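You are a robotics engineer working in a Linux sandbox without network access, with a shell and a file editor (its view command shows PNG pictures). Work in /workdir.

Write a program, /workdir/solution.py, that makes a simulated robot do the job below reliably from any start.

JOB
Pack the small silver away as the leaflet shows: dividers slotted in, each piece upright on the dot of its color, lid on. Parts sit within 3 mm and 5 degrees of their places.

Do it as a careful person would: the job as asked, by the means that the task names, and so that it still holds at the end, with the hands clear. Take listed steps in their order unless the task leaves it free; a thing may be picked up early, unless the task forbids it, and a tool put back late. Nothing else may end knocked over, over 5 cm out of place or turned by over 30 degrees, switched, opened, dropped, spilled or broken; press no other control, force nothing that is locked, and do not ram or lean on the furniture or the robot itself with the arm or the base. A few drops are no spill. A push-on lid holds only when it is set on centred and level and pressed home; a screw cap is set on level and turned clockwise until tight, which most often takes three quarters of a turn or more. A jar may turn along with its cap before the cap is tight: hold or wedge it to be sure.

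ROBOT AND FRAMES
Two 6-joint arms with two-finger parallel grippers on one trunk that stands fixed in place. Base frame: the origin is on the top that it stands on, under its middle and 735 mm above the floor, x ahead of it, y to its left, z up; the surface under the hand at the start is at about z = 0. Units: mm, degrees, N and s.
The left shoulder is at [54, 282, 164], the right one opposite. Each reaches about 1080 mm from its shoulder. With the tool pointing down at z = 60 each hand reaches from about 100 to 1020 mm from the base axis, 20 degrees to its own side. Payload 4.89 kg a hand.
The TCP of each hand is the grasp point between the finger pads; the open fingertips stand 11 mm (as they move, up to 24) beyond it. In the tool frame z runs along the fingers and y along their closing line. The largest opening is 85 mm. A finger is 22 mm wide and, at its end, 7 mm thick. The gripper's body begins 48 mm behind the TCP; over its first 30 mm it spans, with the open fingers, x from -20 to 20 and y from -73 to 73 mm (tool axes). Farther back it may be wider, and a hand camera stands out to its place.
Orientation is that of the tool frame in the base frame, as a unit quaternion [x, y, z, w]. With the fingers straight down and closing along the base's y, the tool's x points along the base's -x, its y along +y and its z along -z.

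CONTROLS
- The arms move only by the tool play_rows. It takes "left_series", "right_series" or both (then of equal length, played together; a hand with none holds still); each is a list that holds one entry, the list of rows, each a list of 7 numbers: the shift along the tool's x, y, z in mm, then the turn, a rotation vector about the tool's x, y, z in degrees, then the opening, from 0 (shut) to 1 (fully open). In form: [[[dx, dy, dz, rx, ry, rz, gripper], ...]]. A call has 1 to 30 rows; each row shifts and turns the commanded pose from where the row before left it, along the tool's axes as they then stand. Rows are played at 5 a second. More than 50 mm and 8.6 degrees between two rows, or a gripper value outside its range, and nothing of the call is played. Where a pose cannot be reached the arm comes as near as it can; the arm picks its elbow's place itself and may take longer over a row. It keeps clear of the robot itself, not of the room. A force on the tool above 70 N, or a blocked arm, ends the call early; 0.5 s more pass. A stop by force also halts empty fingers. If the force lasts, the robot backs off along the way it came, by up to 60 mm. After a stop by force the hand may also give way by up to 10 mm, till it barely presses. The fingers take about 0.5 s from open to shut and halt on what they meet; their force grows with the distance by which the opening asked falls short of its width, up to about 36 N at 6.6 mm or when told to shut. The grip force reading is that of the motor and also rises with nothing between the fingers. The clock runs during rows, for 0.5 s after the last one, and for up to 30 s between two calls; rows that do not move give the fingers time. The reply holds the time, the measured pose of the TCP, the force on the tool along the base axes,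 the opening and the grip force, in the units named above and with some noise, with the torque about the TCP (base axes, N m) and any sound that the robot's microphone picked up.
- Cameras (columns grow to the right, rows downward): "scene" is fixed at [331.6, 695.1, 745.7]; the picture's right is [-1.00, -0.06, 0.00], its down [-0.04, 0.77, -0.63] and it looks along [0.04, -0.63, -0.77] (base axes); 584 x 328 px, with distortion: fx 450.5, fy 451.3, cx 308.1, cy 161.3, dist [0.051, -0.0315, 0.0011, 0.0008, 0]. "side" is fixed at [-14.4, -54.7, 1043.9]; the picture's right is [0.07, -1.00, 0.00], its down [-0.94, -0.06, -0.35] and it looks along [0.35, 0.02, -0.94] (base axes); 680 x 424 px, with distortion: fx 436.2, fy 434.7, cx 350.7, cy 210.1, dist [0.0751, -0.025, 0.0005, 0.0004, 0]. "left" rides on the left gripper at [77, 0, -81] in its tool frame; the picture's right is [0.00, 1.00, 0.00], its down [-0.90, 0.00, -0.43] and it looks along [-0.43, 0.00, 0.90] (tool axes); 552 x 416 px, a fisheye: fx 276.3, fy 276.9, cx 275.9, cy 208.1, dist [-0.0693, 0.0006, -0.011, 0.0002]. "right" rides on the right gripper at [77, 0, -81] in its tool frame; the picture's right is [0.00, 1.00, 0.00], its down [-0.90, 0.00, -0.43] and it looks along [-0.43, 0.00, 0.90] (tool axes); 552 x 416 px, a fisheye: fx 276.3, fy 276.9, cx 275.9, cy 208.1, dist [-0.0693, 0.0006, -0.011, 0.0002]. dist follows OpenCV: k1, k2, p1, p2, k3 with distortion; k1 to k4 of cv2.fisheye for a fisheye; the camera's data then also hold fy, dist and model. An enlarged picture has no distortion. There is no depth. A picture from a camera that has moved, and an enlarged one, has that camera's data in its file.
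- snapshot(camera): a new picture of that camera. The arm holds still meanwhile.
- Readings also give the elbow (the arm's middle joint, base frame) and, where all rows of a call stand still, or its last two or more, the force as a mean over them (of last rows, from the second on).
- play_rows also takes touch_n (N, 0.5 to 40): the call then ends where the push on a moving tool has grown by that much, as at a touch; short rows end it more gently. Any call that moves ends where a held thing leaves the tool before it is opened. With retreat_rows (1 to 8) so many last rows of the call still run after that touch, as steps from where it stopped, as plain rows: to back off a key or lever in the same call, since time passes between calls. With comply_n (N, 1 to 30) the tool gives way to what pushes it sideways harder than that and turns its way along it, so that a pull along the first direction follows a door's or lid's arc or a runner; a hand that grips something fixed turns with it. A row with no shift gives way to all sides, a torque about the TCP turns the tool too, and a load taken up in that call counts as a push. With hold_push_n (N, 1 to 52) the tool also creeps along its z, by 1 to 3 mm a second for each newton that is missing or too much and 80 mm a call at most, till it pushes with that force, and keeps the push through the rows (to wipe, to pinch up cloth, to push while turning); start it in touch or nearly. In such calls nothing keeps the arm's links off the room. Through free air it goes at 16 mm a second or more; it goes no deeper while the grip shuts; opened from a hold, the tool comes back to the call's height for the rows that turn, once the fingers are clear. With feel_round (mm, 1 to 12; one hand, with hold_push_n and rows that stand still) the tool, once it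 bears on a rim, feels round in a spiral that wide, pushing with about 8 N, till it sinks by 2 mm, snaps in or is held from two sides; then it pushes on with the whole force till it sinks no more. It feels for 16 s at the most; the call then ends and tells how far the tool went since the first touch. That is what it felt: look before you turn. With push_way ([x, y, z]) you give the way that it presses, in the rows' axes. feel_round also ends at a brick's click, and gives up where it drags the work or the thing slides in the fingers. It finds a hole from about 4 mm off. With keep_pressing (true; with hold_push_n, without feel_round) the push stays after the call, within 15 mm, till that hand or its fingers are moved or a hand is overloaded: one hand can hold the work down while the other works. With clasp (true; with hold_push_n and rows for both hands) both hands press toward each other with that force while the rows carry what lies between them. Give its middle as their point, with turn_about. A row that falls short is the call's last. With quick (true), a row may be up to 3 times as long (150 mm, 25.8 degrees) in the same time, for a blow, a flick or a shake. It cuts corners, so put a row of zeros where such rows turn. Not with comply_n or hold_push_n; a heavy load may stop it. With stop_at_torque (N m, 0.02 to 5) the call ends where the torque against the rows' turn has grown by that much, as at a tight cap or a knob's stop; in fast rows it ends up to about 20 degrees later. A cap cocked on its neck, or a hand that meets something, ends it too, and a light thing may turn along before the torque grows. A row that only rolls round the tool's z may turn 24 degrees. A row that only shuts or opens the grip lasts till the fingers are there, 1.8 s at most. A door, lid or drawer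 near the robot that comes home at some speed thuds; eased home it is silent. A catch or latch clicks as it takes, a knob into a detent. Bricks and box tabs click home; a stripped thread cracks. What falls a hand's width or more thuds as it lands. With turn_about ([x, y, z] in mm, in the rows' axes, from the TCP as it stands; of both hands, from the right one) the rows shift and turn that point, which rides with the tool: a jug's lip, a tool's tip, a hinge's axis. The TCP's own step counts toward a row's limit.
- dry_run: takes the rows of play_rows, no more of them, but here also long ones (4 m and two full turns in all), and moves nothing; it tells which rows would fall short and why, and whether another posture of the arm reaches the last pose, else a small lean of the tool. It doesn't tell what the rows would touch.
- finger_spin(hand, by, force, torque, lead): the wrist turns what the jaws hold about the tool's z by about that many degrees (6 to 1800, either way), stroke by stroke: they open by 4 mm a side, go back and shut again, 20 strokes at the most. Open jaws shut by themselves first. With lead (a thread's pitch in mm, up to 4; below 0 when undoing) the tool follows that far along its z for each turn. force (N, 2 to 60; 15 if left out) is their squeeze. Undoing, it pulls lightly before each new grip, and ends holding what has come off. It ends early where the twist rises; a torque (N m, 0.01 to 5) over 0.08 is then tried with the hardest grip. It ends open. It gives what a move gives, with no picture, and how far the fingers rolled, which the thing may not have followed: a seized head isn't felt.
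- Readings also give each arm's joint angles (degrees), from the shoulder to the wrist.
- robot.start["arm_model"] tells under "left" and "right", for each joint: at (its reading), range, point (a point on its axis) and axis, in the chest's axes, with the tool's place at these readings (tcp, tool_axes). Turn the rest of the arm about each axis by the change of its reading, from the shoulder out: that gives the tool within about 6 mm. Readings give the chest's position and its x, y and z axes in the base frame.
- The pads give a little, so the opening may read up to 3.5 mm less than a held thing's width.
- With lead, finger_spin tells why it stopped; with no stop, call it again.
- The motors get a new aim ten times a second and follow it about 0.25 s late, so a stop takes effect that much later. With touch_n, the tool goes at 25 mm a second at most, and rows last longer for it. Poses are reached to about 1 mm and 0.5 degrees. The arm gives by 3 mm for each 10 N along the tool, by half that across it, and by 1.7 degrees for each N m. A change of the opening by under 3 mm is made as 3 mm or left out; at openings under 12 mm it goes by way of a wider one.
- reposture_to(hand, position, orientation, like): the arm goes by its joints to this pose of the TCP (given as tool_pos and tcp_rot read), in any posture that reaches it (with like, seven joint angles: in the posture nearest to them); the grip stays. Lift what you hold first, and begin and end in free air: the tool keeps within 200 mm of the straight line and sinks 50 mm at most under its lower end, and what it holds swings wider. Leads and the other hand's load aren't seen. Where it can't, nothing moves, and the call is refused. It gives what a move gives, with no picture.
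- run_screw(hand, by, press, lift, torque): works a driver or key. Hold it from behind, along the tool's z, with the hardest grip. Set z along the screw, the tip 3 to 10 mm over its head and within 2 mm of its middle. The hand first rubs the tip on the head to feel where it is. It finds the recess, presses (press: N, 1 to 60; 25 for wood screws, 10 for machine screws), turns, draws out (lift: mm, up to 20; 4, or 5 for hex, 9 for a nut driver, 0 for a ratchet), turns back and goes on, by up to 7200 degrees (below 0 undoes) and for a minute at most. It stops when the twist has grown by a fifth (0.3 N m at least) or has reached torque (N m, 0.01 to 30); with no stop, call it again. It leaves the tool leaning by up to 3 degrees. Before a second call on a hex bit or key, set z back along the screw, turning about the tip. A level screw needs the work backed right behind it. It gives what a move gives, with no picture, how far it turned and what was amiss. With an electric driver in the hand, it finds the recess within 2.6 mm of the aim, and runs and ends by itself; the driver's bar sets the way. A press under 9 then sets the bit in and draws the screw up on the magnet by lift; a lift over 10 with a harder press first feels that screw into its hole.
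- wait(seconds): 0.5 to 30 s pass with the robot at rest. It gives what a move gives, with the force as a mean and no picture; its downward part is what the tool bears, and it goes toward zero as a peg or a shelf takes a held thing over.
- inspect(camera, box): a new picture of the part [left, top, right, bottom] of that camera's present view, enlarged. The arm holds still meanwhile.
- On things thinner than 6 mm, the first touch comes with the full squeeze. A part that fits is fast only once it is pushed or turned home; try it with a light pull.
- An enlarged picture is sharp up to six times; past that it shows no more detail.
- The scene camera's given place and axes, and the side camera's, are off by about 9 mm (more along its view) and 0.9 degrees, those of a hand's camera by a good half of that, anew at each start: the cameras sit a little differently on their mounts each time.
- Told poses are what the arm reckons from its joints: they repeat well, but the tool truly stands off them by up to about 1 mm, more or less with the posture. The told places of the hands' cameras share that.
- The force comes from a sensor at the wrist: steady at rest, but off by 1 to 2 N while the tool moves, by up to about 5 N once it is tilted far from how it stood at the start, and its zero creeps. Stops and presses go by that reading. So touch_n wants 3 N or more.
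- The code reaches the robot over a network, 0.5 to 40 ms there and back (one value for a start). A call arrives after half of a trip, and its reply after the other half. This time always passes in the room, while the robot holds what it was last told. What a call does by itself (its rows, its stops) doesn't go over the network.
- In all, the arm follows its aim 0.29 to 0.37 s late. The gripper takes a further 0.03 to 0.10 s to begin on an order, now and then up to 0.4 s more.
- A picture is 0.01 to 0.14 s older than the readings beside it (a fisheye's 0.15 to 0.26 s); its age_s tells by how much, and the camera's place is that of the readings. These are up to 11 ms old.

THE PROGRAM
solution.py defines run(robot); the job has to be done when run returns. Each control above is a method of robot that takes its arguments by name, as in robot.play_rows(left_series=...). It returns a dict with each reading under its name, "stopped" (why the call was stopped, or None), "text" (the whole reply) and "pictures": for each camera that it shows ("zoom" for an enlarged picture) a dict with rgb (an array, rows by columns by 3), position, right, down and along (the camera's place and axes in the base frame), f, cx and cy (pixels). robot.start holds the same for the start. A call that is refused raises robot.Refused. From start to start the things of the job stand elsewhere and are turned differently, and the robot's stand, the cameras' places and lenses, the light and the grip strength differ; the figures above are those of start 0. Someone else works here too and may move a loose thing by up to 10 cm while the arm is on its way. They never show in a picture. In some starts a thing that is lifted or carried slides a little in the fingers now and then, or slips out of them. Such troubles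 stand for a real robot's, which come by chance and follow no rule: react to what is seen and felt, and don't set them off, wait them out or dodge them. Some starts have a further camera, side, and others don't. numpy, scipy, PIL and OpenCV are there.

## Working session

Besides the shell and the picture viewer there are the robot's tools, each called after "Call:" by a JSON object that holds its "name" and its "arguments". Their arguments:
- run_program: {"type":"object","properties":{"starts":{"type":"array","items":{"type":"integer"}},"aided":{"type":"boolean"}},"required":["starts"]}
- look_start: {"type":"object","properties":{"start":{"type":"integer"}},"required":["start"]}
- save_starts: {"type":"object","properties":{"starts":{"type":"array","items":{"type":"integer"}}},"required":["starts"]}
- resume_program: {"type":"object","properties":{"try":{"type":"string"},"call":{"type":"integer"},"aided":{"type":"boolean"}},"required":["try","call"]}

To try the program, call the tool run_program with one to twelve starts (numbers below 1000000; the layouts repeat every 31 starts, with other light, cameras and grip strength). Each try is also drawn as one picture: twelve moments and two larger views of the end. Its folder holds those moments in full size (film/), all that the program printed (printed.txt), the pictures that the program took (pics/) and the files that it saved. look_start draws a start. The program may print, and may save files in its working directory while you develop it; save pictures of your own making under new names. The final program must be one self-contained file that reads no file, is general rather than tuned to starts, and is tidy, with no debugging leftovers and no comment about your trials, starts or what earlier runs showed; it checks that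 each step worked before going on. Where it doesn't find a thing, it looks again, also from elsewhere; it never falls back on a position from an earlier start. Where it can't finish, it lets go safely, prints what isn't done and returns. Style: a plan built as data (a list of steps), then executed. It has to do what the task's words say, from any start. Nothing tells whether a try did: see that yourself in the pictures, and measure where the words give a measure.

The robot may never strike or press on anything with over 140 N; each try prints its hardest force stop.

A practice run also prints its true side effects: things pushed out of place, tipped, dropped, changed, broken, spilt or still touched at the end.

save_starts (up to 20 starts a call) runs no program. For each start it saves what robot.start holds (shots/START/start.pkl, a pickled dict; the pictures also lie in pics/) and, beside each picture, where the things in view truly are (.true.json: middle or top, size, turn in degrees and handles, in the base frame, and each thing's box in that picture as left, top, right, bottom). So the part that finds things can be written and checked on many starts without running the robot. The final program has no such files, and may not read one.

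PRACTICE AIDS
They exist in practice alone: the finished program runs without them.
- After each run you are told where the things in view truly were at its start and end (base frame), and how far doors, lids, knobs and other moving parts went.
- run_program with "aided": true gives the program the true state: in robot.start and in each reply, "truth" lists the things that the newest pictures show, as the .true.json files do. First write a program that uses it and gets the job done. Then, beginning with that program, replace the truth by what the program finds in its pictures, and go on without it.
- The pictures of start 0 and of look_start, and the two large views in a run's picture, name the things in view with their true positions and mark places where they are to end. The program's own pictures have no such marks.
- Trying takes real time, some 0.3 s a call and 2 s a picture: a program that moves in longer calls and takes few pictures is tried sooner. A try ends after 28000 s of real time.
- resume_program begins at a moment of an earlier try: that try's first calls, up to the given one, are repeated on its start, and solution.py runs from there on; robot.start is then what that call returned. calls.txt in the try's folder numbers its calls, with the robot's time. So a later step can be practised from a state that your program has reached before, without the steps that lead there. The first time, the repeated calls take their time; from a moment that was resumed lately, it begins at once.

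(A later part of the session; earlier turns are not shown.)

View /workdir/tmp/m0.png

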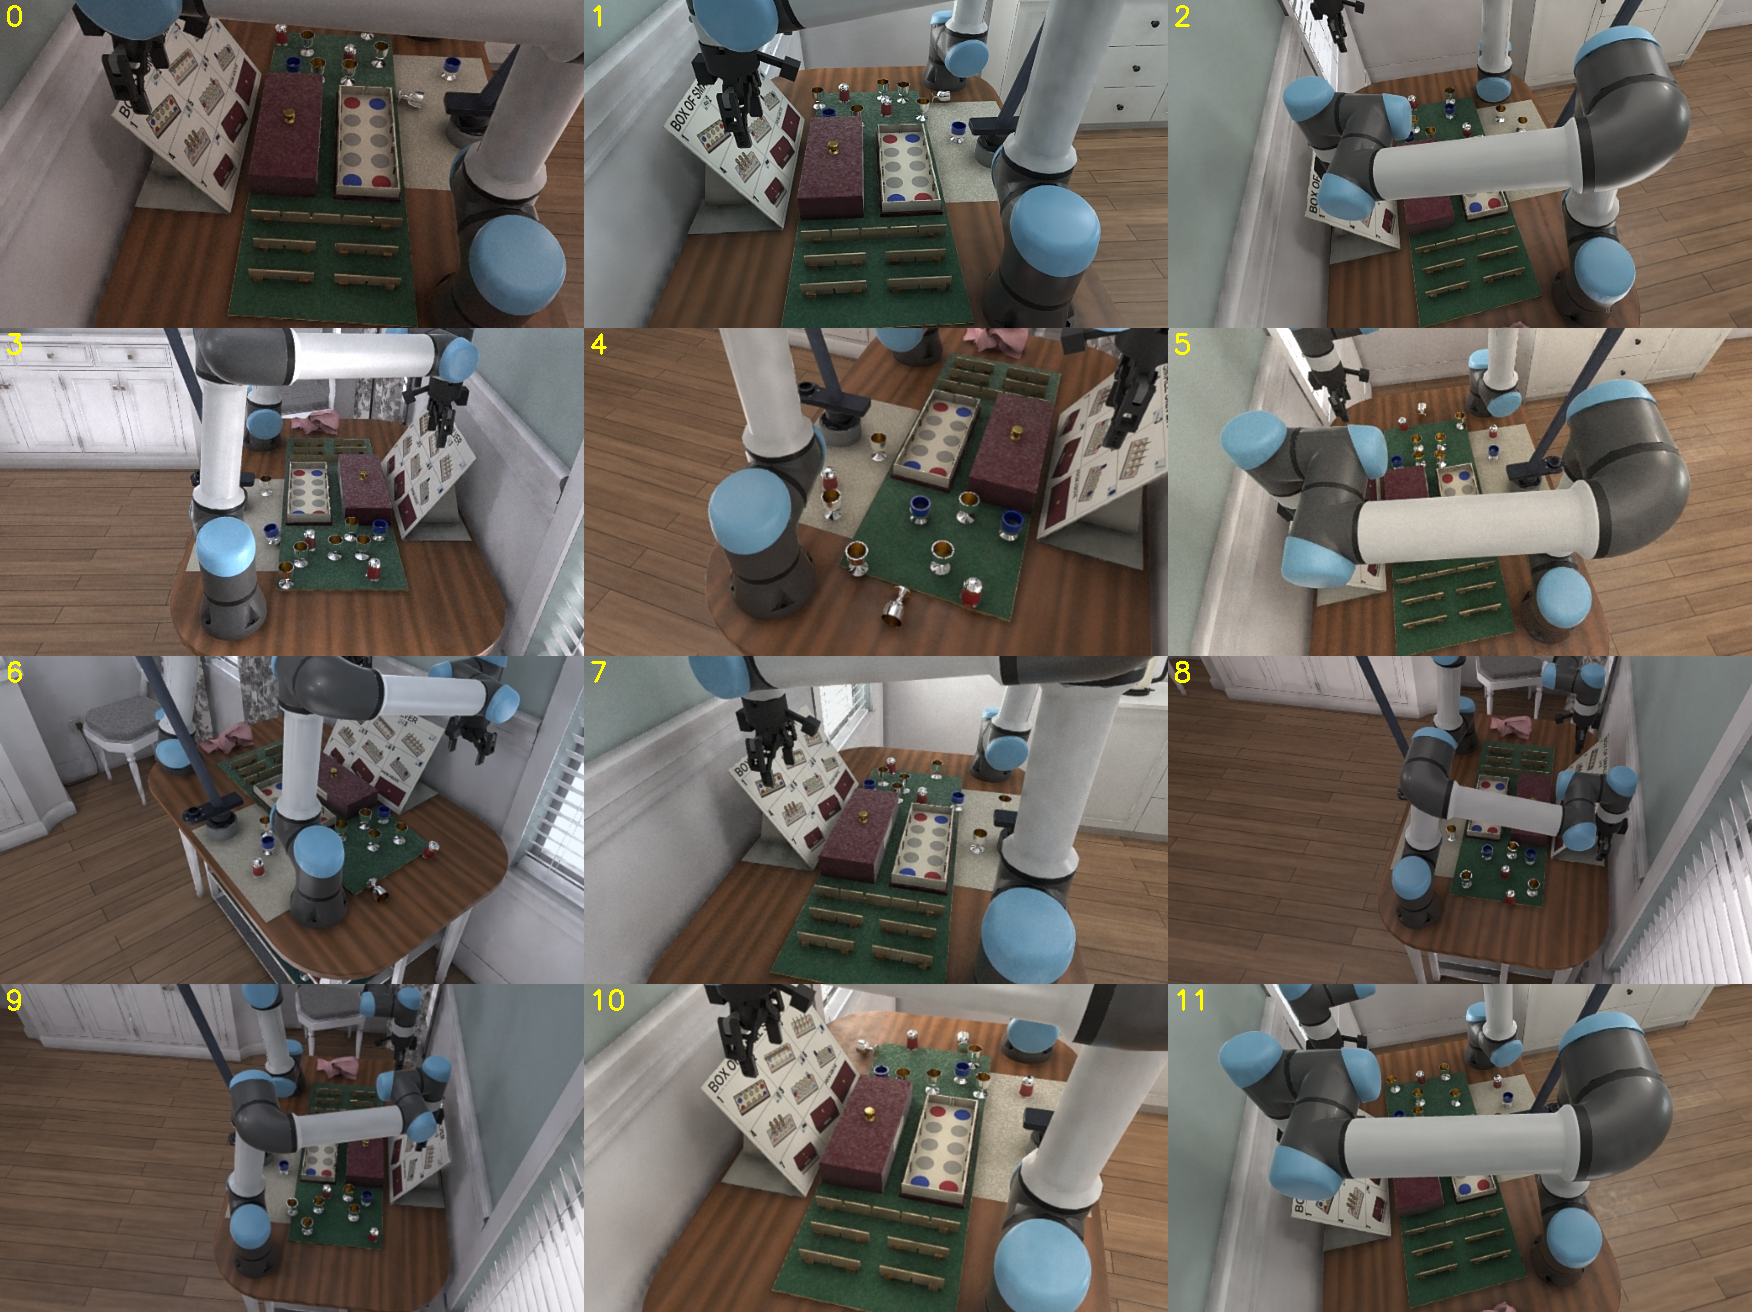

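```bash
cd /workdir; cat > mont.py <<'E'
import pickle,numpy as np,cv2,json,glob
ims=[]
for s in range(31):
    d=pickle.load(open(f'shots/{s}/start.pkl','rb'))
    p=d['pictures']
    im=p['side']['rgb']
    im=cv2.resize(im,(584,364)).copy()
    cv2.putText(im,str(s),(5,25),0,0.9,(255,255,0),2)
    ims.append(im)
    th={}
    for f in glob.glob(f'shots/{s}/pics/*.true.json'):
        for t in json.load(open(f))['things']:
            th[(t['name'],tuple(t['centre']))]=t
    print('==',s,p['side']['position'],len(th))
    for k in sorted(th):
        t=th[k]
        if t['name']=='short divider': continue
        print('  ',t['name'][:7],[int(x) for x in t['centre']],[int(x) for x in t['size']] if s<3 else '',int(t['yaw']),t['tilt'] or '',end=';')
    print()
while len(ims)%12: ims.append(ims[0]*0)
for k in range(0,len(ims),12):
    m=np.vstack([np.hstack(ims[k+i*3:k+i*3+3]) for i in range(4)])
    cv2.imwrite(f'tmp/m{k//12}.png',m[...,::-1])
E
python mont.py
```

```text
== 0 [ -14.4  -54.7 1043.9] 16
   cordial [124, -98, 19] [38, 38, 56] 73 89;   cordial [195, -233, 36] [38, 38, 56] -90 ;   cordial [222, -349, 36] [38, 38, 56] -117 ;   cordial [275, -157, 36] [38, 38, 56] -24 ;   cordial [351, -158, 36] [38, 38, 56] -90 ;   cordial [384, -266, 36] [38, 38, 56] -84 ;   long di [315, 257, 23] [288, 3, 30] 0 ;   pepper  [272, -229, 36] [38, 38, 56] -135 ;   pepper  [456, -307, 36] [38, 38, 56] 31 ;   salt ce [17, -204, 24] [39, 39, 47] 162 ;   salt ce [412, -168, 32] [39, 39, 47] 82 ;   storage [403, 47, 52] [306, 132, 88] -90 ;
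== 1 [-266.2 1430.4  813.5] 16
   cordial [97, -293, 19] [38, 38, 56] -83 89;   cordial [165, -186, 36] [38, 38, 56] -136 ;   cordial [212, -288, 36] [38, 38, 56] 133 ;   cordial [273, -308, 36] [38, 38, 56] -90 ;   cordial [351, -158, 36] [38, 38, 56] -90 ;   cordial [467, -267, 36] [38, 38, 56] 123 ;   long di [315, 257, 23] [288, 3, 30] 0 ;   pepper  [267, -212, 36] [38, 38, 56] -81 ;   pepper  [392, -301, 36] [38, 38, 56] 71 ;   salt ce [80, -83, 24] [39, 39, 47] 89 ;   salt ce [429, -158, 32] [39, 39, 47] -90 ;   storage [403, 47, 52] [306, 132, 88] -90 ;
== 2 [  2.6 810.1 428.1] 16
   cordial [18, -178, 28] [38, 38, 56] 117 ;   cordial [77, -255, 28] [38, 38, 56] 147 ;   cordial [245, -392, 36] [38, 38, 56] -162 ;   cordial [351, -199, 36] [38, 38, 56] -113 ;   cordial [404, -270, 36] [38, 38, 56] 9 ;   long di [315, 207, 23] [288, 3, 30] 0 ;   pepper  [221, -201, 36] [38, 38, 56] -166 ;   pepper  [394, -395, 36] [38, 38, 56] -169 ;   salt ce [262, -313, 32] [39, 39, 47] 21 ;   salt ce [429, -208, 32] [39, 39, 47] -90 ;   silver  [595, -30, 133] [420, 193, 265] -91 ;   storage [403, -3, 52] [306, 132, 88] -90 ;
== 3 [  26.5  231.5 1078.3] 16
   cordial [101, 71, 28]  50 ;   cordial [178, -336, 36]  33 ;   cordial [213, -262, 36]  -5 ;   cordial [302, -235, 36]  -65 ;   cordial [351, -158, 36]  -90 ;   cordial [374, -234, 36]  119 ;   long di [315, 257, 23]  0 ;   pepper  [237, -199, 36]  -119 ;   pepper  [394, -310, 36]  -86 ;   salt ce [135, -169, 27]  180 14;   salt ce [429, -158, 32]  -90 ;   storage [403, 47, 52]  -90 ;
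== 4 [-769.4 1294.8  739.2] 16
   cordial [91, -238, 28]  12 ;   cordial [115, -42, 28]  139 ;   cordial [193, -346, 36]  -96 ;   cordial [288, -399, 19]  0 89;   cordial [335, -291, 36]  -161 ;   cordial [351, -158, 36]  -90 ;   long di [315, 257, 23]  0 ;   pepper  [52, -170, 28]  -98 ;   pepper  [402, -335, 36]  93 ;   salt ce [263, -193, 32]  -149 ;   salt ce [439, -170, 32]  -73 ;   storage [403, 47, 52]  -90 ;
== 5 [   6.6 -932.5  480.1] 16
   cordial [175, -314, 36]  -59 ;   cordial [264, -223, 36]  141 ;   cordial [277, -147, 36]  101 ;   cordial [317, -412, 18]  -10 89;   cordial [351, -233, 36]  -90 ;   cordial [351, -158, 36]  -90 ;   long di [315, 257, 23]  0 ;   pepper  [61, -245, 28]  -61 ;   pepper  [394, -341, 36]  -22 ;   salt ce [83, -145, 24]  -33 ;   salt ce [429, -158, 32]  -90 ;   storage [403, 47, 52]  -90 ;
== 6 [    7.  -1013.9   472.7] 16
   cordial [103, -97, 28]  76 ;   cordial [211, -483, 19]  168 89;   cordial [271, -256, 36]  -114 ;   cordial [324, -346, 36]  -137 ;   cordial [367, -258, 36]  -67 ;   cordial [407, -372, 36]  -87 ;   long di [315, 157, 23]  0 ;   pepper  [-5, -226, 28]  -98 ;   pepper  [435, -470, 32]  103 17;   salt ce [66, -168, 24]  119 ;   salt ce [432, -274, 32]  -96 ;   storage [403, -53, 52]  -90 ;
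== 7 [ 108.  -793.   526.5] 16
   cordial [30, -163, 28]  -135 ;   cordial [101, 16, 28]  -172 ;   cordial [245, -332, 36]  165 ;   cordial [339, -219, 36]  49 ;   cordial [351, -158, 36]  -90 ;   cordial [416, -248, 36]  -128 ;   long di [315, 257, 23]  0 ;   pepper  [273, -158, 36]  -90 ;   pepper  [407, -333, 36]  54 ;   salt ce [165, -155, 32]  34 ;   salt ce [444, -174, 32]  -40 ;   storage [403, 47, 52]  -90 ;
== 8 [  33.4   16.9 1049.9] 16
   cordial [15, -158, 28]  13 ;   cordial [116, -109, 28]  35 ;   cordial [117, 101, 28]  -128 ;   cordial [206, -304, 36]  170 ;   cordial [351, -158, 36]  -90 ;   cordial [437, -301, 36]  -26 ;   long di [315, 257, 23]  0 ;   pepper  [335, -250, 36]  158 ;   pepper  [363, -344, 36]  -94 ;   salt ce [261, -178, 32]  159 ;   salt ce [417, -172, 32]  116 ;   storage [403, 47, 52]  -90 ;
== 9 [-25.7 795.9 509.9] 16
   cordial [158, -238, 36]  56 ;   cordial [218, -308, 36]  -64 ;   cordial [249, -220, 36]  30 ;   cordial [351, -158, 36]  -90 ;   cordial [374, -238, 36]  -87 ;   long di [315, 257, 23]  0 ;   pepper  [273, -158, 36]  -90 ;   pepper  [442, -313, 36]  124 ;   salt ce [102, -60, 24]  174 ;   salt ce [416, -170, 32]  -118 ;   silver  [596, 46, 133]  -89 ;   storage [403, 47, 52]  -90 ;
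== 10 [ -55.7  243.1 1076.9] 16
   cordial [170, -172, 36]  -2 ;   cordial [203, -293, 36]  135 ;   cordial [242, -388, 18]  -172 90;   cordial [293, -161, 36]  -48 ;   cordial [369, -148, 36]  -47 ;   cordial [506, -299, 18]  -103 90;   long di [315, 257, 23]  0 ;   pepper  [57, -207, 28]  169 ;   pepper  [384, -344, 36]  17 ;   salt ce [226, -219, 32]  -172 ;   salt ce [429, -158, 32]  -90 ;   storage [403, 47, 52]  -90 ;
== 11 [ -148.8 -1191.6   507.5] 16
   cordial [219, -199, 36]  -30 ;   cordial [233, -339, 36]  162 ;   cordial [351, -233, 36]  -90 ;   cordial [362, -154, 36]  48 ;   cordial [436, -325, 36]  -25 ;   long di [315, 257, 23]  0 ;   pepper  [44, -247, 28]  -167 ;   pepper  [329, -336, 36]  158 ;   salt ce [32, -150, 24]  -85 ;   salt ce [429, -158, 32]  -90 ;   silver  [595, 35, 133]  -92 ;   storage [403, 47, 52]  -90 ;
== 12 [ 233.3 1247.3  436.5] 16
   cordial [112, 159, 28]  69 ;   cordial [116, -282, 18]  -95 89;   cordial [116, -159, 19]  -87 89;   cordial [168, -347, 36]  22 ;   cordial [351, -158, 36]  -90 ;   cordial [527, -252, 19]  87 89;   long di [315, 257, 23]  0 ;   pepper  [229, -141, 36]  6 ;   pepper  [458, -305, 36]  -156 ;   salt ce [232, -212, 32]  -2 ;   salt ce [429, -158, 32]  -90 ;   storage [403, 47, 52]  -90 ;
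== 13 [  45.   -57.4 1091.4] 16
   cordial [9, -239, 28]  -85 ;   cordial [80, 77, 28]  161 ;   cordial [179, -335, 36]  132 ;   cordial [330, -220, 36]  178 ;   cordial [351, -158, 36]  -90 ;   cordial [413, -323, 36]  -93 ;   long di [315, 257, 23]  0 ;   pepper  [269, -217, 36]  88 ;   pepper  [425, -257, 36]  179 ;   salt ce [111, -198, 24]  -131 ;   salt ce [411, -161, 32]  71 ;   storage [403, 47, 52]  -90 ;
== 14 [ 96.9 792.8 472.3] 16
   cordial [3, -298, 28]  -157 ;   cordial [120, -241, 19]  74 89;   cordial [261, -447, 36]  -69 ;   cordial [350, -443, 36]  -22 ;   cordial [351, -333, 36]  -90 ;   cordial [352, -273, 36]  73 ;   long di [315, 157, 23]  0 ;   pepper  [84, -144, 28]  -6 ;   pepper  [461, -389, 36]  157 ;   salt ce [193, -390, 32]  -1 ;   salt ce [429, -258, 32]  -90 ;   storage [403, -53, 52]  -90 ;
== 15 [  57.8  218.6 1057.4] 16
   cordial [81, -92, 28]  -168 ;   cordial [109, -285, 18]  79 89;   cordial [222, -143, 36]  11 ;   cordial [248, -312, 36]  -141 ;   cordial [351, -158, 36]  -90 ;   cordial [428, -327, 36]  -135 ;   long di [315, 257, 23]  0 ;   pepper  [139, -225, 32]  -9 17;   pepper  [314, -344, 36]  71 ;   salt ce [217, -244, 32]  -40 ;   salt ce [425, -178, 32]  -135 ;   storage [403, 47, 52]  -90 ;
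== 16 [   6.  -142.2 1037.2] 16
   cordial [93, -130, 28]  -116 ;   cordial [95, 29, 28]  -61 ;   cordial [169, -174, 36]  4 ;   cordial [232, -383, 18]  3 89;   cordial [351, -158, 36]  -90 ;   cordial [397, -243, 36]  83 ;   long di [315, 257, 23]  0 ;   pepper  [299, -190, 36]  1 ;   pepper  [385, -301, 36]  -91 ;   salt ce [48, -201, 24]  -113 ;   salt ce [429, -158, 32]  -90 ;   storage [403, 47, 52]  -90 ;
== 17 [ 46.1 731.6 475.3] 16
   cordial [47, -236, 28]  161 ;   cordial [228, -428, 36]  -57 ;   cordial [263, -262, 36]  70 ;   cordial [351, -258, 36]  -90 ;   cordial [411, -366, 36]  105 ;   long di [315, 157, 23]  0 ;   pepper  [189, -252, 36]  103 ;   pepper  [449, -429, 36]  157 ;   salt ce [317, -329, 32]  99 ;   salt ce [458, -269, 32]  -95 ;   silver  [603, -74, 133]  -90 ;   storage [403, -53, 52]  -90 ;
== 18 [-323.4 1059.1  692.5] 16
   cordial [2, -172, 28]  146 ;   cordial [175, -340, 36]  22 ;   cordial [246, -178, 36]  -89 ;   cordial [276, -258, 36]  -21 ;   cordial [351, -158, 36]  -90 ;   cordial [389, -346, 36]  28 ;   long di [315, 257, 23]  0 ;   pepper  [103, -88, 28]  -133 ;   pepper  [431, -286, 36]  -87 ;   salt ce [341, -219, 32]  72 ;   salt ce [429, -158, 32]  -90 ;   storage [403, 47, 52]  -90 ;
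== 19 [ 376.7 -915.1  340.5] 16
   cordial [118, -54, 28]  -164 ;   cordial [191, -191, 36]  -42 ;   cordial [273, -308, 36]  -90 ;   cordial [284, -197, 36]  -156 ;   cordial [351, -158, 36]  -90 ;   cordial [461, -272, 36]  -171 ;   long di [315, 257, 23]  0 ;   pepper  [51, -92, 28]  155 ;   pepper  [386, -374, 32]  177 14;   salt ce [214, -291, 32]  121 ;   salt ce [429, -158, 32]  -90 ;   storage [403, 47, 52]  -90 ;
== 20 [ -286.8 -1203.4   703.5] 16
   cordial [78, -118, 28]  -90 ;   cordial [217, -396, 36]  -60 ;   cordial [287, -266, 36]  16 ;   cordial [351, -333, 36]  -90 ;   cordial [351, -258, 36]  -90 ;   cordial [426, -407, 36]  -126 ;   long di [315, 157, 23]  0 ;   pepper  [20, -203, 28]  134 ;   pepper  [493, -333, 32]  76 16;   salt ce [216, -328, 32]  -122 ;   salt ce [426, -270, 32]  -159 ;   storage [403, -53, 52]  -90 ;
== 21 [  20.5 -803.1  491.2] 16
   cordial [27, -155, 28]  143 ;   cordial [178, -186, 36]  -167 ;   cordial [226, -311, 36]  61 ;   cordial [351, -233, 36]  -90 ;   cordial [351, -158, 36]  -90 ;   cordial [382, -304, 36]  -165 ;   long di [315, 257, 23]  0 ;   pepper  [196, -248, 36]  74 ;   pepper  [458, -344, 36]  -171 ;   salt ce [295, -190, 32]  -84 ;   salt ce [429, -158, 32]  -90 ;   storage [403, 47, 52]  -90 ;
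== 22 [  23.  -809.6  538.1] 16
   cordial [79, -166, 28]  -80 ;   cordial [182, -330, 36]  93 ;   cordial [291, -248, 36]  92 ;   cordial [351, -233, 36]  -90 ;   cordial [351, -158, 36]  -90 ;   cordial [420, -331, 36]  173 ;   long di [315, 257, 23]  0 ;   pepper  [254, -172, 36]  -43 ;   pepper  [423, -267, 36]  92 ;   salt ce [12, -114, 24]  -16 ;   salt ce [440, -169, 32]  32 ;   storage [403, 47, 52]  -90 ;
== 23 [  39.2  212.7 1054.4] 16
   cordial [87, -128, 28]  80 ;   cordial [180, -318, 36]  140 ;   cordial [200, -215, 36]  -177 ;   cordial [351, -233, 36]  -90 ;   cordial [351, -158, 36]  -90 ;   cordial [440, -264, 36]  -90 ;   long di [315, 257, 23]  0 ;   pepper  [279, -372, 32]  79 15;   pepper  [283, -221, 36]  156 ;   salt ce [40, -264, 24]  29 ;   salt ce [411, -161, 32]  87 ;   storage [403, 47, 52]  -90 ;
== 24 [ -11.9   76.5 1102.8] 16
   cordial [29, -98, 28]  160 ;   cordial [173, -250, 36]  112 ;   cordial [200, -402, 36]  -115 ;   cordial [268, -264, 36]  97 ;   cordial [316, -428, 36]  146 ;   cordial [351, -258, 36]  -90 ;   long di [315, 157, 23]  0 ;   pepper  [95, 14, 28]  159 ;   pepper  [466, -435, 36]  51 ;   salt ce [110, -283, 24]  -5 ;   salt ce [443, -273, 32]  -116 ;   storage [403, -53, 52]  -90 ;
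== 25 [ 77.8 859.2 390.3] 16
   cordial [87, 67, 28]  -53 ;   cordial [89, -24, 28]  -119 ;   cordial [274, -345, 36]  103 ;   cordial [351, -233, 36]  -90 ;   cordial [351, -158, 36]  -90 ;   cordial [512, -308, 18]  95 89;   long di [315, 257, 23]  0 ;   pepper  [188, -173, 36]  -98 ;   pepper  [412, -274, 36]  -163 ;   salt ce [85, -218, 24]  -29 ;   salt ce [429, -158, 32]  -90 ;   storage [403, 47, 52]  -90 ;
== 26 [ -93.5 -877.6  563.2] 16
   cordial [23, -158, 28]  175 ;   cordial [174, -392, 36]  -19 ;   cordial [252, -328, 36]  -127 ;   cordial [274, -442, 36]  -102 ;   cordial [351, -258, 36]  -90 ;   cordial [446, -311, 36]  -6 ;   long di [315, 157, 23]  0 ;   pepper  [81, -149, 28]  -98 ;   pepper  [424, -376, 36]  -64 ;   salt ce [226, -261, 32]  -19 ;   salt ce [429, -258, 32]  -90 ;   storage [403, -53, 52]  -90 ;
== 27 [  62.8   44.6 1088.5] 16
   cordial [-16, -290, 28]  -169 ;   cordial [74, -85, 28]  170 ;   cordial [256, -438, 36]  -79 ;   cordial [350, -244, 36]  -78 ;   cordial [363, -334, 36]  91 ;   cordial [437, -406, 36]  -140 ;   long di [315, 157, 23]  0 ;   pepper  [86, -256, 28]  -21 ;   pepper  [490, -324, 32]  9 18;   salt ce [280, -311, 32]  85 ;   salt ce [429, -258, 32]  -90 ;   storage [403, -53, 52]  -90 ;
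== 28 [ -27.1   90.3 1161.6] 16
   cordial [207, -262, 36]  60 ;   cordial [237, -419, 36]  -54 ;   cordial [293, -266, 36]  -62 ;   cordial [306, -409, 36]  14 ;   cordial [336, -336, 36]  -24 ;   cordial [351, -258, 36]  -90 ;   long di [315, 157, 23]  0 ;   pepper  [35, -272, 28]  -116 ;   pepper  [385, -406, 36]  -91 ;   salt ce [58, -111, 24]  -162 ;   salt ce [420, -264, 32]  115 ;   storage [403, -53, 52]  -90 ;
== 29 [ -299.2 -1195.3   665.8] 16
   cordial [225, -340, 36]  -164 ;   cordial [260, -456, 18]  1 89;   cordial [283, -205, 36]  -95 ;   cordial [301, -281, 36]  23 ;   cordial [361, -218, 36]  -68 ;   cordial [405, -320, 36]  41 ;   long di [315, 207, 23]  0 ;   pepper  [36, -128, 28]  -161 ;   pepper  [523, -412, 17]  64 94;   salt ce [11, -225, 24]  -7 ;   salt ce [429, -208, 32]  -90 ;   storage [403, -3, 52]  -90 ;
== 30 [502.8 702.4 484.2] 16
   cordial [99, -123, 28]  149 ;   cordial [191, -388, 36]  -152 ;   cordial [261, -491, 19]  -179 89;   cordial [296, -340, 36]  44 ;   cordial [351, -258, 36]  -90 ;   cordial [435, -391, 36]  -80 ;   long di [315, 157, 23]  0 ;   pepper  [191, -253, 36]  -81 ;   pepper  [330, -432, 36]  -105 ;   salt ce [190, -321, 32]  151 ;   salt ce [411, -249, 32]  145 ;   storage [403, -53, 52]  -90 ;
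```

View /workdir/tmp/m1.png

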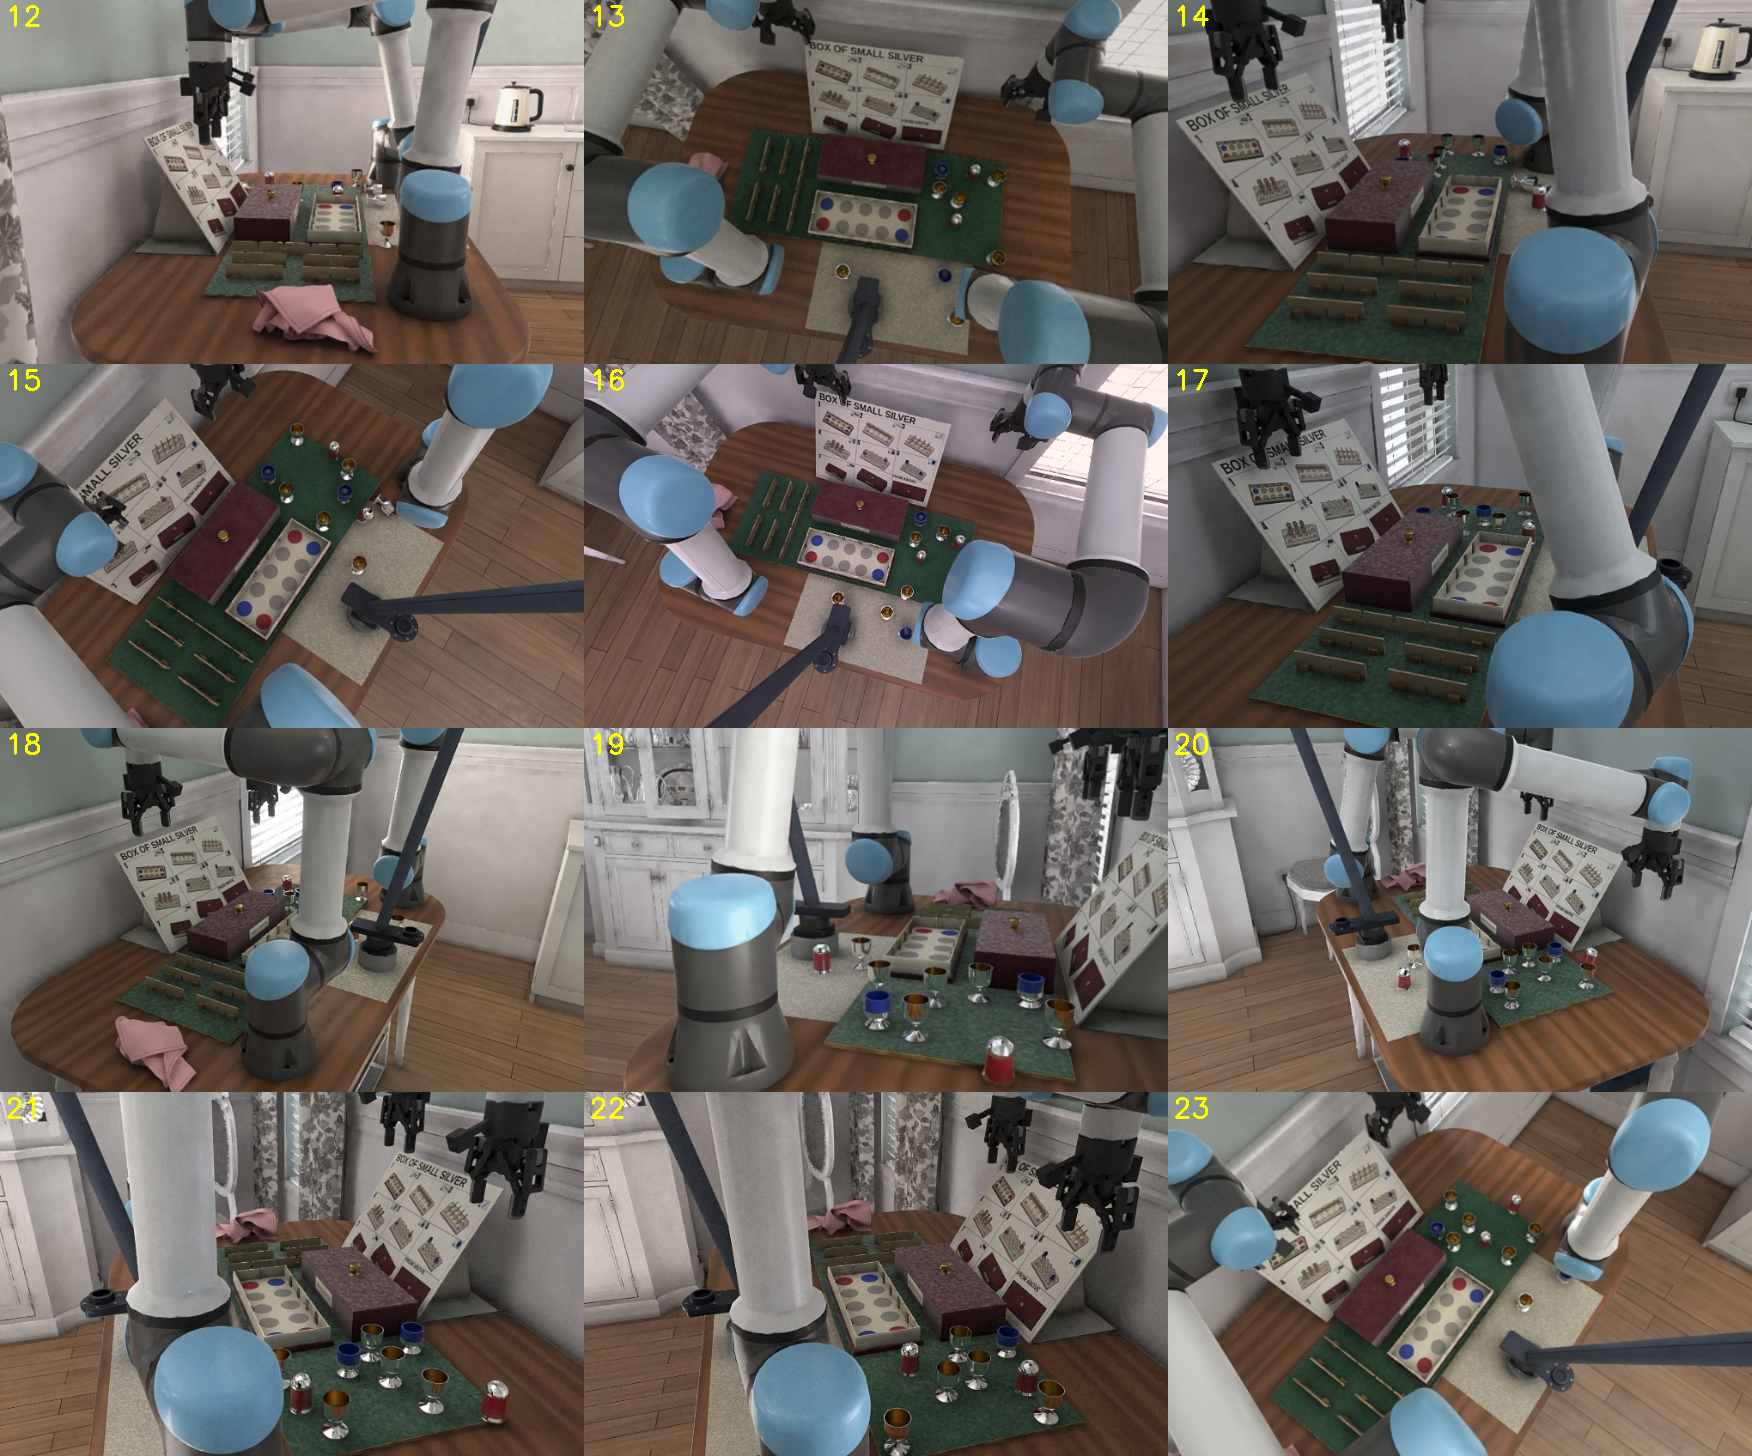

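```bash
cd /workdir; cat > base.py <<'E'
import numpy as np, cv2, pickle, time
from scipy.spatial.transform import Rotation as Rot
DOWN = np.diag([-1.0, 1.0, -1.0])
def Rz(a): return Rot.from_euler('z', a, degrees=True).as_matrix()
def Ry(a): return Rot.from_euler('y', a, degrees=True).as_matrix()
def Rx(a): return Rot.from_euler('x', a, degrees=True).as_matrix()
class B:
    def __init__(s, robot):
        s.r = robot; s.last = robot.start; s.g = {h: min(1, robot.start[h+'_opening']/85) for h in ('left','right')}
    def pose(s, h):
        return np.array(s.last[h+'_tool_pos'], float), Rot.from_quat(s.last[h+'_tcp_rot']).as_matrix()
    def move(s, h, p, R=None, g=None, step=40, ang=8, **kw):
        p0, R0 = s.pose(h)
        if R is None: R = R0
        if g is not None: s.g[h] = g
        p = np.array(p, float)
        rv = Rot.from_matrix(R0.T @ R).as_rotvec(degrees=True)
        n = int(max(1, np.ceil(np.linalg.norm(p-p0)/step), np.ceil(np.linalg.norm(rv)/ang)))
        rows = []
        for i in range(n):
            Ri = R0 @ Rot.from_rotvec(rv*i/n, degrees=True).as_matrix()
            rows.append([*map(float, Ri.T @ (p-p0)/n), *map(float, rv/n), s.g[h]])
        for k in range(0, n, 30):
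            t=time.time()
            s.last = s.r.play_rows(**{h+'_series': [rows[k:k+30]]}, **kw)
            q,Q=s.pose(h)
            print('move', h, p.round(1), '->', q, 'rot err', Rot.from_matrix(Q@R.T).as_rotvec(degrees=True).round(2), s.last['stopped'], list(s.last['pictures']), 'F',s.last[h+'_wrist_force'],'open',s.last[h+'_opening'],'t',s.last['time'],round(time.time()-t,1))
            if s.last['stopped']: break
        return s.last
    def snap(s, cam, name):
        r = s.r.snapshot(camera=cam); p = r['pictures'][cam]
        pickle.dump(p, open(name+'.pkl','wb')); cv2.imwrite(name+'.png', p['rgb'][...,::-1]); return p
    def zoom(s, cam, box, name):
        r = s.r.inspect(camera=cam, box=[int(v) for v in box]); p = r['pictures']['zoom']
        print(name, {k:(v.shape if k=='rgb' else v) for k,v in p.items()})
        pickle.dump(p, open(name+'.pkl','wb')); cv2.imwrite(name+'.png', p['rgb'][...,::-1]); return p
E
cat > mk.sh <<'E'
#!/bin/bash
cat base.py $1 > solution.py
E
chmod +x mk.sh
cat > e1.py <<'E'
def run(robot):
    b = B(robot)
    r=b.move('left', [400, 265, 356])
    print(r['text'])
    b.move('right', [400, -300, 340])
    b.move('left', [380, 50, 330], Ry(-20) @ DOWN)
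    b.snap('left', 'leaf')
    b.zoom('left', [100, 80, 452, 330], 'leafz')
    b.zoom('left', [100, 80, 290, 220], 'leafz1')
    b.zoom('left', [260, 80, 450, 220], 'leafz2')
    b.zoom('left', [100, 190, 290, 330], 'leafz3')
    b.zoom('left', [260, 190, 450, 330], 'leafz4')
    b.move('left', [300, 47, 200], Ry(10)@DOWN)
    b.snap('left', 'box')
    b.zoom('left', [120, 20, 432, 260], 'boxz')
    b.move('left', [315, 320, 200], Rz(-90)@DOWN)
    b.snap('left', 'div')
    b.zoom('left', [120, 20, 432, 260], 'divz')
    b.move('right', [330, -250, 200], DOWN)
    b.snap('right', 'pcs')
    b.zoom('right', [120, 0, 432, 240], 'pcsz')
    r=robot.snapshot(camera='scene'); print(r['text'])
E
./mk.sh e1.py
```

```text
(no output)
```

Call:
{"name": "run_program", "arguments": {"starts": [0]}}

```text
start 0: the program ran to its end; ended at 11 s after 19 calls; force stops 0; side effects: none; picture: runs/003_start0/film.png
truly, at the start (base frame, mm): long divider middle [315.0, 257.0, 23.0], turned 0.0 degrees; short divider middle [240.0, 317.0, 23.0], turned 0.0 degrees; short divider middle [240.0, 377.0, 23.0], turned 0.0 degrees; short divider middle [390.0, 317.0, 23.0], turned 0.0 degrees; short divider middle [390.0, 377.0, 23.0], turned 0.0 degrees; salt cellar middle [17.0, -204.0, 24.0], turned 162.0 degrees; cordial cup middle [124.0, -98.0, 19.0], turned 73.0 degrees; cordial cup middle [384.0, -266.0, 36.0], turned -84.0 degrees; cordial cup middle [351.0, -158.0, 36.0], turned -90.0 degrees; pepper pot middle [272.0, -229.0, 36.0], turned -135.0 degrees; pepper pot middle [456.0, -307.0, 36.0], turned 31.0 degrees; cordial cup middle [195.0, -233.0, 36.0], turned -90.0 degrees; cordial cup middle [222.0, -349.0, 36.0], turned -117.0 degrees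; cordial cup middle [275.0, -157.0, 36.0], turned -24.0 degrees; salt cellar middle [412.0, -168.0, 32.0], turned 82.0 degrees; storage box lid middle [403.0, 47.0, 52.0], turned -90.0 degrees
truly, at the end (base frame, mm): long divider middle [315.0, 257.0, 23.0], turned 0.0 degrees; short divider middle [240.0, 317.0, 23.0], turned 0.0 degrees; short divider middle [240.0, 377.0, 23.0], turned 0.0 degrees; short divider middle [390.0, 317.0, 23.0], turned 0.0 degrees; short divider middle [390.0, 377.0, 23.0], turned 0.0 degrees; salt cellar middle [17.0, -204.0, 24.0], turned 162.0 degrees; cordial cup middle [124.0, -98.0, 19.0], turned 73.0 degrees; cordial cup middle [384.0, -266.0, 36.0], turned -84.0 degrees; cordial cup middle [351.0, -158.0, 36.0], turned -90.0 degrees; pepper pot middle [272.0, -229.0, 36.0], turned -135.0 degrees; pepper pot middle [456.0, -307.0, 36.0], turned 31.0 degrees; cordial cup middle [195.0, -233.0, 36.0], turned -90.0 degrees; cordial cup middle [222.0, -349.0, 36.0], turned -117.0 degrees; cordial cup middle [275.0, -157.0, 36.0], turned -24.0 degrees; salt cellar middle [412.0, -168.0, 32.0], turned 82.0 degrees; storage box lid middle [403.0, 47.0, 52.0], turned -90.0 degrees
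 0.5
leafz {'position': array([280.2,  49.5, 380. ]), 'right': array([-0.0018,  1.    ,  0.0021]), 'down': array([ 7.013e-01, -2.000e-04,  7.128e-01]), 'along': array([ 0.7128,  0.0026, -0.7013]), 'f': 312.3, 'cx': 275.6, 'cy': 282.1, 'age_s': 0.243, 'rgb': (552, 552, 3)}
leafz1 {'position': array([280.3,  49.6, 380.2]), 'right': array([-2.2e-03,  1.0e+00,  9.0e-04]), 'down': array([0.7017, 0.0009, 0.7125]), 'along': array([ 0.7125,  0.0022, -0.7017]), 'f': 587.7, 'cx': 518.8, 'cy': 449.2, 'age_s': 0.236, 'rgb': (552, 552, 3)}
leafz2 {'position': array([280.3,  49.6, 380.3]), 'right': array([-2.1e-03,  1.0e+00,  5.0e-04]), 'down': array([0.7018, 0.0012, 0.7123]), 'along': array([ 0.7123,  0.0018, -0.7018]), 'f': 592.3, 'cx': 37.2, 'cy': 449.4, 'age_s': 0.243, 'rgb': (552, 552, 3)}
leafz3 {'position': array([280.5,  49.6, 380.6]), 'right': array([-1.8e-03,  1.0e+00,  5.0e-04]), 'down': array([0.7021, 0.001 , 0.7121]), 'along': array([ 0.7121,  0.0016, -0.7021]), 'f': 596.0, 'cx': 518.6, 'cy': 120.1, 'age_s': 0.26, 'rgb': (552, 552, 3)}
leafz4 {'position': array([280.5,  49.7, 380.6]), 'right': array([-1.7e-03,  1.0e+00,  3.0e-04]), 'down': array([0.7021, 0.001 , 0.712 ]), 'along': array([ 0.712 ,  0.0013, -0.7021]), 'f': 600.4, 'cx': 37.4, 'cy': 119.8, 'age_s': 0.243, 'rgb': (552, 552, 3)}
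move left [300.  47. 200.] -> [300.2  47.1 200.6] rot err [-0.22 -0.02  0.13] None [] F [0.6, 0.0, -0.1] open 85.1 t 6.4 0.4
boxz {'position': array([239.3,  47.4, 293.7]), 'right': array([-0.0026,  1.    , -0.0044]), 'down': array([0.9637, 0.0037, 0.2668]), 'along': array([ 0.2668, -0.0035, -0.9637]), 'f': 308.9, 'cx': 275.5, 'cy': 407.8, 'age_s': 0.253, 'rgb': (552, 552, 3)}
move left [315. 320. 200.] -> [314.6 319.6 199.1] rot err [-0.16 -0.   -0.  ] None [] F [-0.2, -0.2, -0.1] open 85.1 t 9.5 0.7
divz {'position': array([315.4, 397.1, 279.8]), 'right': array([ 1.e+00,  7.e-04, -5.e-04]), 'down': array([ 8.000e-04, -9.013e-01,  4.333e-01]), 'along': array([-1.000e-04, -4.333e-01, -9.013e-01]), 'f': 308.9, 'cx': 275.5, 'cy': 407.8, 'age_s': 0.253, 'rgb': (552, 552, 3)}
move right [ 330. -250.  200.] -> [ 330.8 -250.3  200.3] rot err [ 0.   -0.11 -0.11] None [] F [-0.3, 0.3, 0.1] open 85.1 t 11.2 0.4
pcsz {'position': array([ 253.2, -249.6,  281.4]), 'right': array([1.6e-03, 1.0e+00, 3.0e-04]), 'down': array([ 0.9024, -0.0016,  0.4308]), 'along': array([ 4.308e-01, -4.000e-04, -9.024e-01]), 'f': 277.4, 'cx': 275.6, 'cy': 441.0, 'age_s': 0.2, 'rgb': (552, 552, 3)}
taken
```

```bash
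cd /workdir; ls -R runs | head -70; head -c 2500 runs/003_start0/printed.txt; cat runs/003_start0/calls.txt | cut -c1-200 | head
```

```text
runs:
003_start0

runs/003_start0:
box.pkl
box.png
boxz.pkl
boxz.png
calls.txt
div.pkl
div.png
divz.pkl
divz.png
film
film.png
leaf.pkl
leaf.png
leafz.pkl
leafz.png
leafz1.pkl
leafz1.png
leafz2.pkl
leafz2.png
leafz3.pkl
leafz3.png
leafz4.pkl
leafz4.png
pcs.pkl
pcs.png
pcsz.pkl
pcsz.png
pics
printed.txt
solution.py

runs/003_start0/film:
00_0s.png
01_0s.png
02_6s.png
03_6s.png
04_6s.png
05_6s.png
06_11s.png
07_11s.png
08_11s.png
09_11s.png
10_11s.png
11_11s.png

runs/003_start0/pics:
000_left.json
000_left.png
000_right.json
000_right.png
000_scene.json
000_scene.png
000_side.json
000_side.png
004_left.json
004_left.png
005_zoom.json
005_zoom.png
006_zoom.json
006_zoom.png
007_zoom.json
007_zoom.png
008_zoom.json
008_zoom.png
009_zoom.json
009_zoom.png
move left [400. 265. 356.] -> [400.  264.7 355.7] rot err [ 0.   -0.23  0.  ] None [] F [0.3, 0.4, 0.2] open 85.1 t 1.7 0.4
time: 1.7
left_tool_pos: [400.0, 264.7, 355.7]
left_tcp_rot: [0.0, 1.0, 0.0, 0.002]
left_wrist_force: [0.3, 0.4, 0.2]
left_torque: [-0.04, 0.05, 0.0]
left_opening: 85.1
left_grip_force: 0.1
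left_joint angles: [3.6, -19.6, 0.0, 104.8, 85.4, 90.0, 3.5]
left_elbow: [-83.1, 422.2, 564.2]
right_tool_pos: [492.6, -267.7, 340.6]
right_tcp_rot: [0.001, 1.0, 0.001, 0.0]
right_wrist_force: [0.0, 0.3, 0.0]
right_torque: [-0.05, 0.0, 0.0]
right_opening: 85.1
right_grip_force: 0.1
right_joint angles: [2.4, -7.2, 0.0, 97.6, 90.4, 89.9, 2.5]
right_elbow: [6.1, -415.0, 586.1]
left joints allow a turn about the tool's z of: [170.0, -170.0]
chest position: [0.1, 0.0, 164.1]
chest axes: [[1.0, 0.0001, 0.0], [-0.0001, 1.0, 0.0], [0.0, 0.0, 1.0]]
move right [ 400. -300.  340.] -> [ 400.  -299.8  340.1] rot err [ 0.11 -0.23 -0.  ] None [] F [0.0, 0.1, 0.3] open 85.1 t 2.9 0.3
move left [380.  50. 330.] -> [379.2  49.4 330.1] rot err [ 0.25 -0.04 -0.07] None [] F [0.2, 0.8, 0.9] open 85.1 t 4.7 0.5
leafz {'position': array([280.2,  49.5, 380. ]), 'right': array([-0.0018,  1.    ,  0.0021]), 'down': array([ 7.013e-01, -2.000e-04,  7.128e-01]), 'along': array([ 0.7128,  0.0026, -0.7013]), 'f': 312.3, 'cx': 275.6, 'cy': 282.1, 'age_s': 0.243, 'rgb': (552, 552, 3)}
leafz1 {'position': array([280.3,  49.6, 380.2]), 'right': array([-2.2e-03,  1.0e+00,  9.0e-04]), 'down': array([0.7017, 0.0009, 0.7125]), 'along': array([ 0.7125,  0.0022, -0.7017]), 'f': 587.7, 'cx': 518.8, 'cy': 449.2, 'age_s': 0.236, 'rgb': (552, 552, 3)}
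leafz2 {'position': array([280.3,  49.6, 380.3]), 'right': array([-2.1e-03,  1.0e+00,  5.0e-04]), 'down': array([0.7018, 0.0012, 0.7123]), 'along': array([ 0.7123,  0.0018, -0.7018]), 'f': 592.3, 'cx': 37.2, 'cy': 449.4, 'age_s': 0.243, 'rgb': (552, 552, 3)}
leafz3 {'position': array([280.5,  49.6, 380.6]), 'right': array([-1.8e-03,  1.0e+00,  5.0e-04]), 'down': array([0.7021, 0.001 , 0.7121]), 'along': array([ 0.7121,  0.0016, -0.7021]), 'f': 596.0, 'cx': 518.6, 'cy': 120.1, 'age_s': 0.26, 'rgb': (552, 552, 3)}
leafz4 {'position': array([280.5,  49.7, 380.6]), 'right': array([-1.7e-03,  1.0e+00,  3.0e-04]), 'down': array([0.7021, 0.001 , 0.712 ]), 'along': array([ 0.712 ,  0.0013, -0.7021]), 'f': 600.4, 'cx': 37.4, 'cy': 119.8, 'age_s': 0.243, 'rgb': (552, 552, 3)}
move left [300.  47. 200.] -> [300.2  47.1 200.6] rot err [-0.22 -0.02  0.13] No1 1.7 s play_rows
2 2.9 s play_rows
3 4.7 s play_rows
4 4.7 s snapshot
5 4.8 s inspect
6 4.8 s inspect
7 4.9 s inspect
8 4.9 s inspect
9 5.0 s inspect
10 6.4 s play_rows
```

```bash
cd /workdir; cat > mo.py <<'E'
import sys,cv2,numpy as np
# mo.py out cols [rot] files
out=sys.argv[1];cols=int(sys.argv[2]);fs=sys.argv[3:]
rot=False;sz=None
while fs[0].startswith('-'):
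    if fs[0]=='-r': rot=True
    else: sz=int(fs[0][1:])
    fs=fs[1:]
ims=[cv2.imread(f) for f in fs]
if sz: ims=[cv2.resize(i,(sz,int(i.shape[0]*sz/i.shape[1])),interpolation=cv2.INTER_AREA) for i in ims]
h=max(i.shape[0] for i in ims);w=max(i.shape[1] for i in ims)
o=np.zeros((h*((len(ims)+cols-1)//cols),w*cols,3),np.uint8)
for k,i in enumerate(ims):
    if rot:i=i[::-1,::-1]
    o[k//cols*h:k//cols*h+i.shape[0],k%cols*w:k%cols*w+i.shape[1]]=i
cv2.imwrite(out,o)
E
cd runs/003_start0; python ../../mo.py ../../tmp/a.png 2 -r leafz4.png leafz3.png leafz2.png leafz1.png;  python ../../mo.py ../../tmp/b.png 3 boxz.png divz.png pcsz.png
```

```text
(no output)
```

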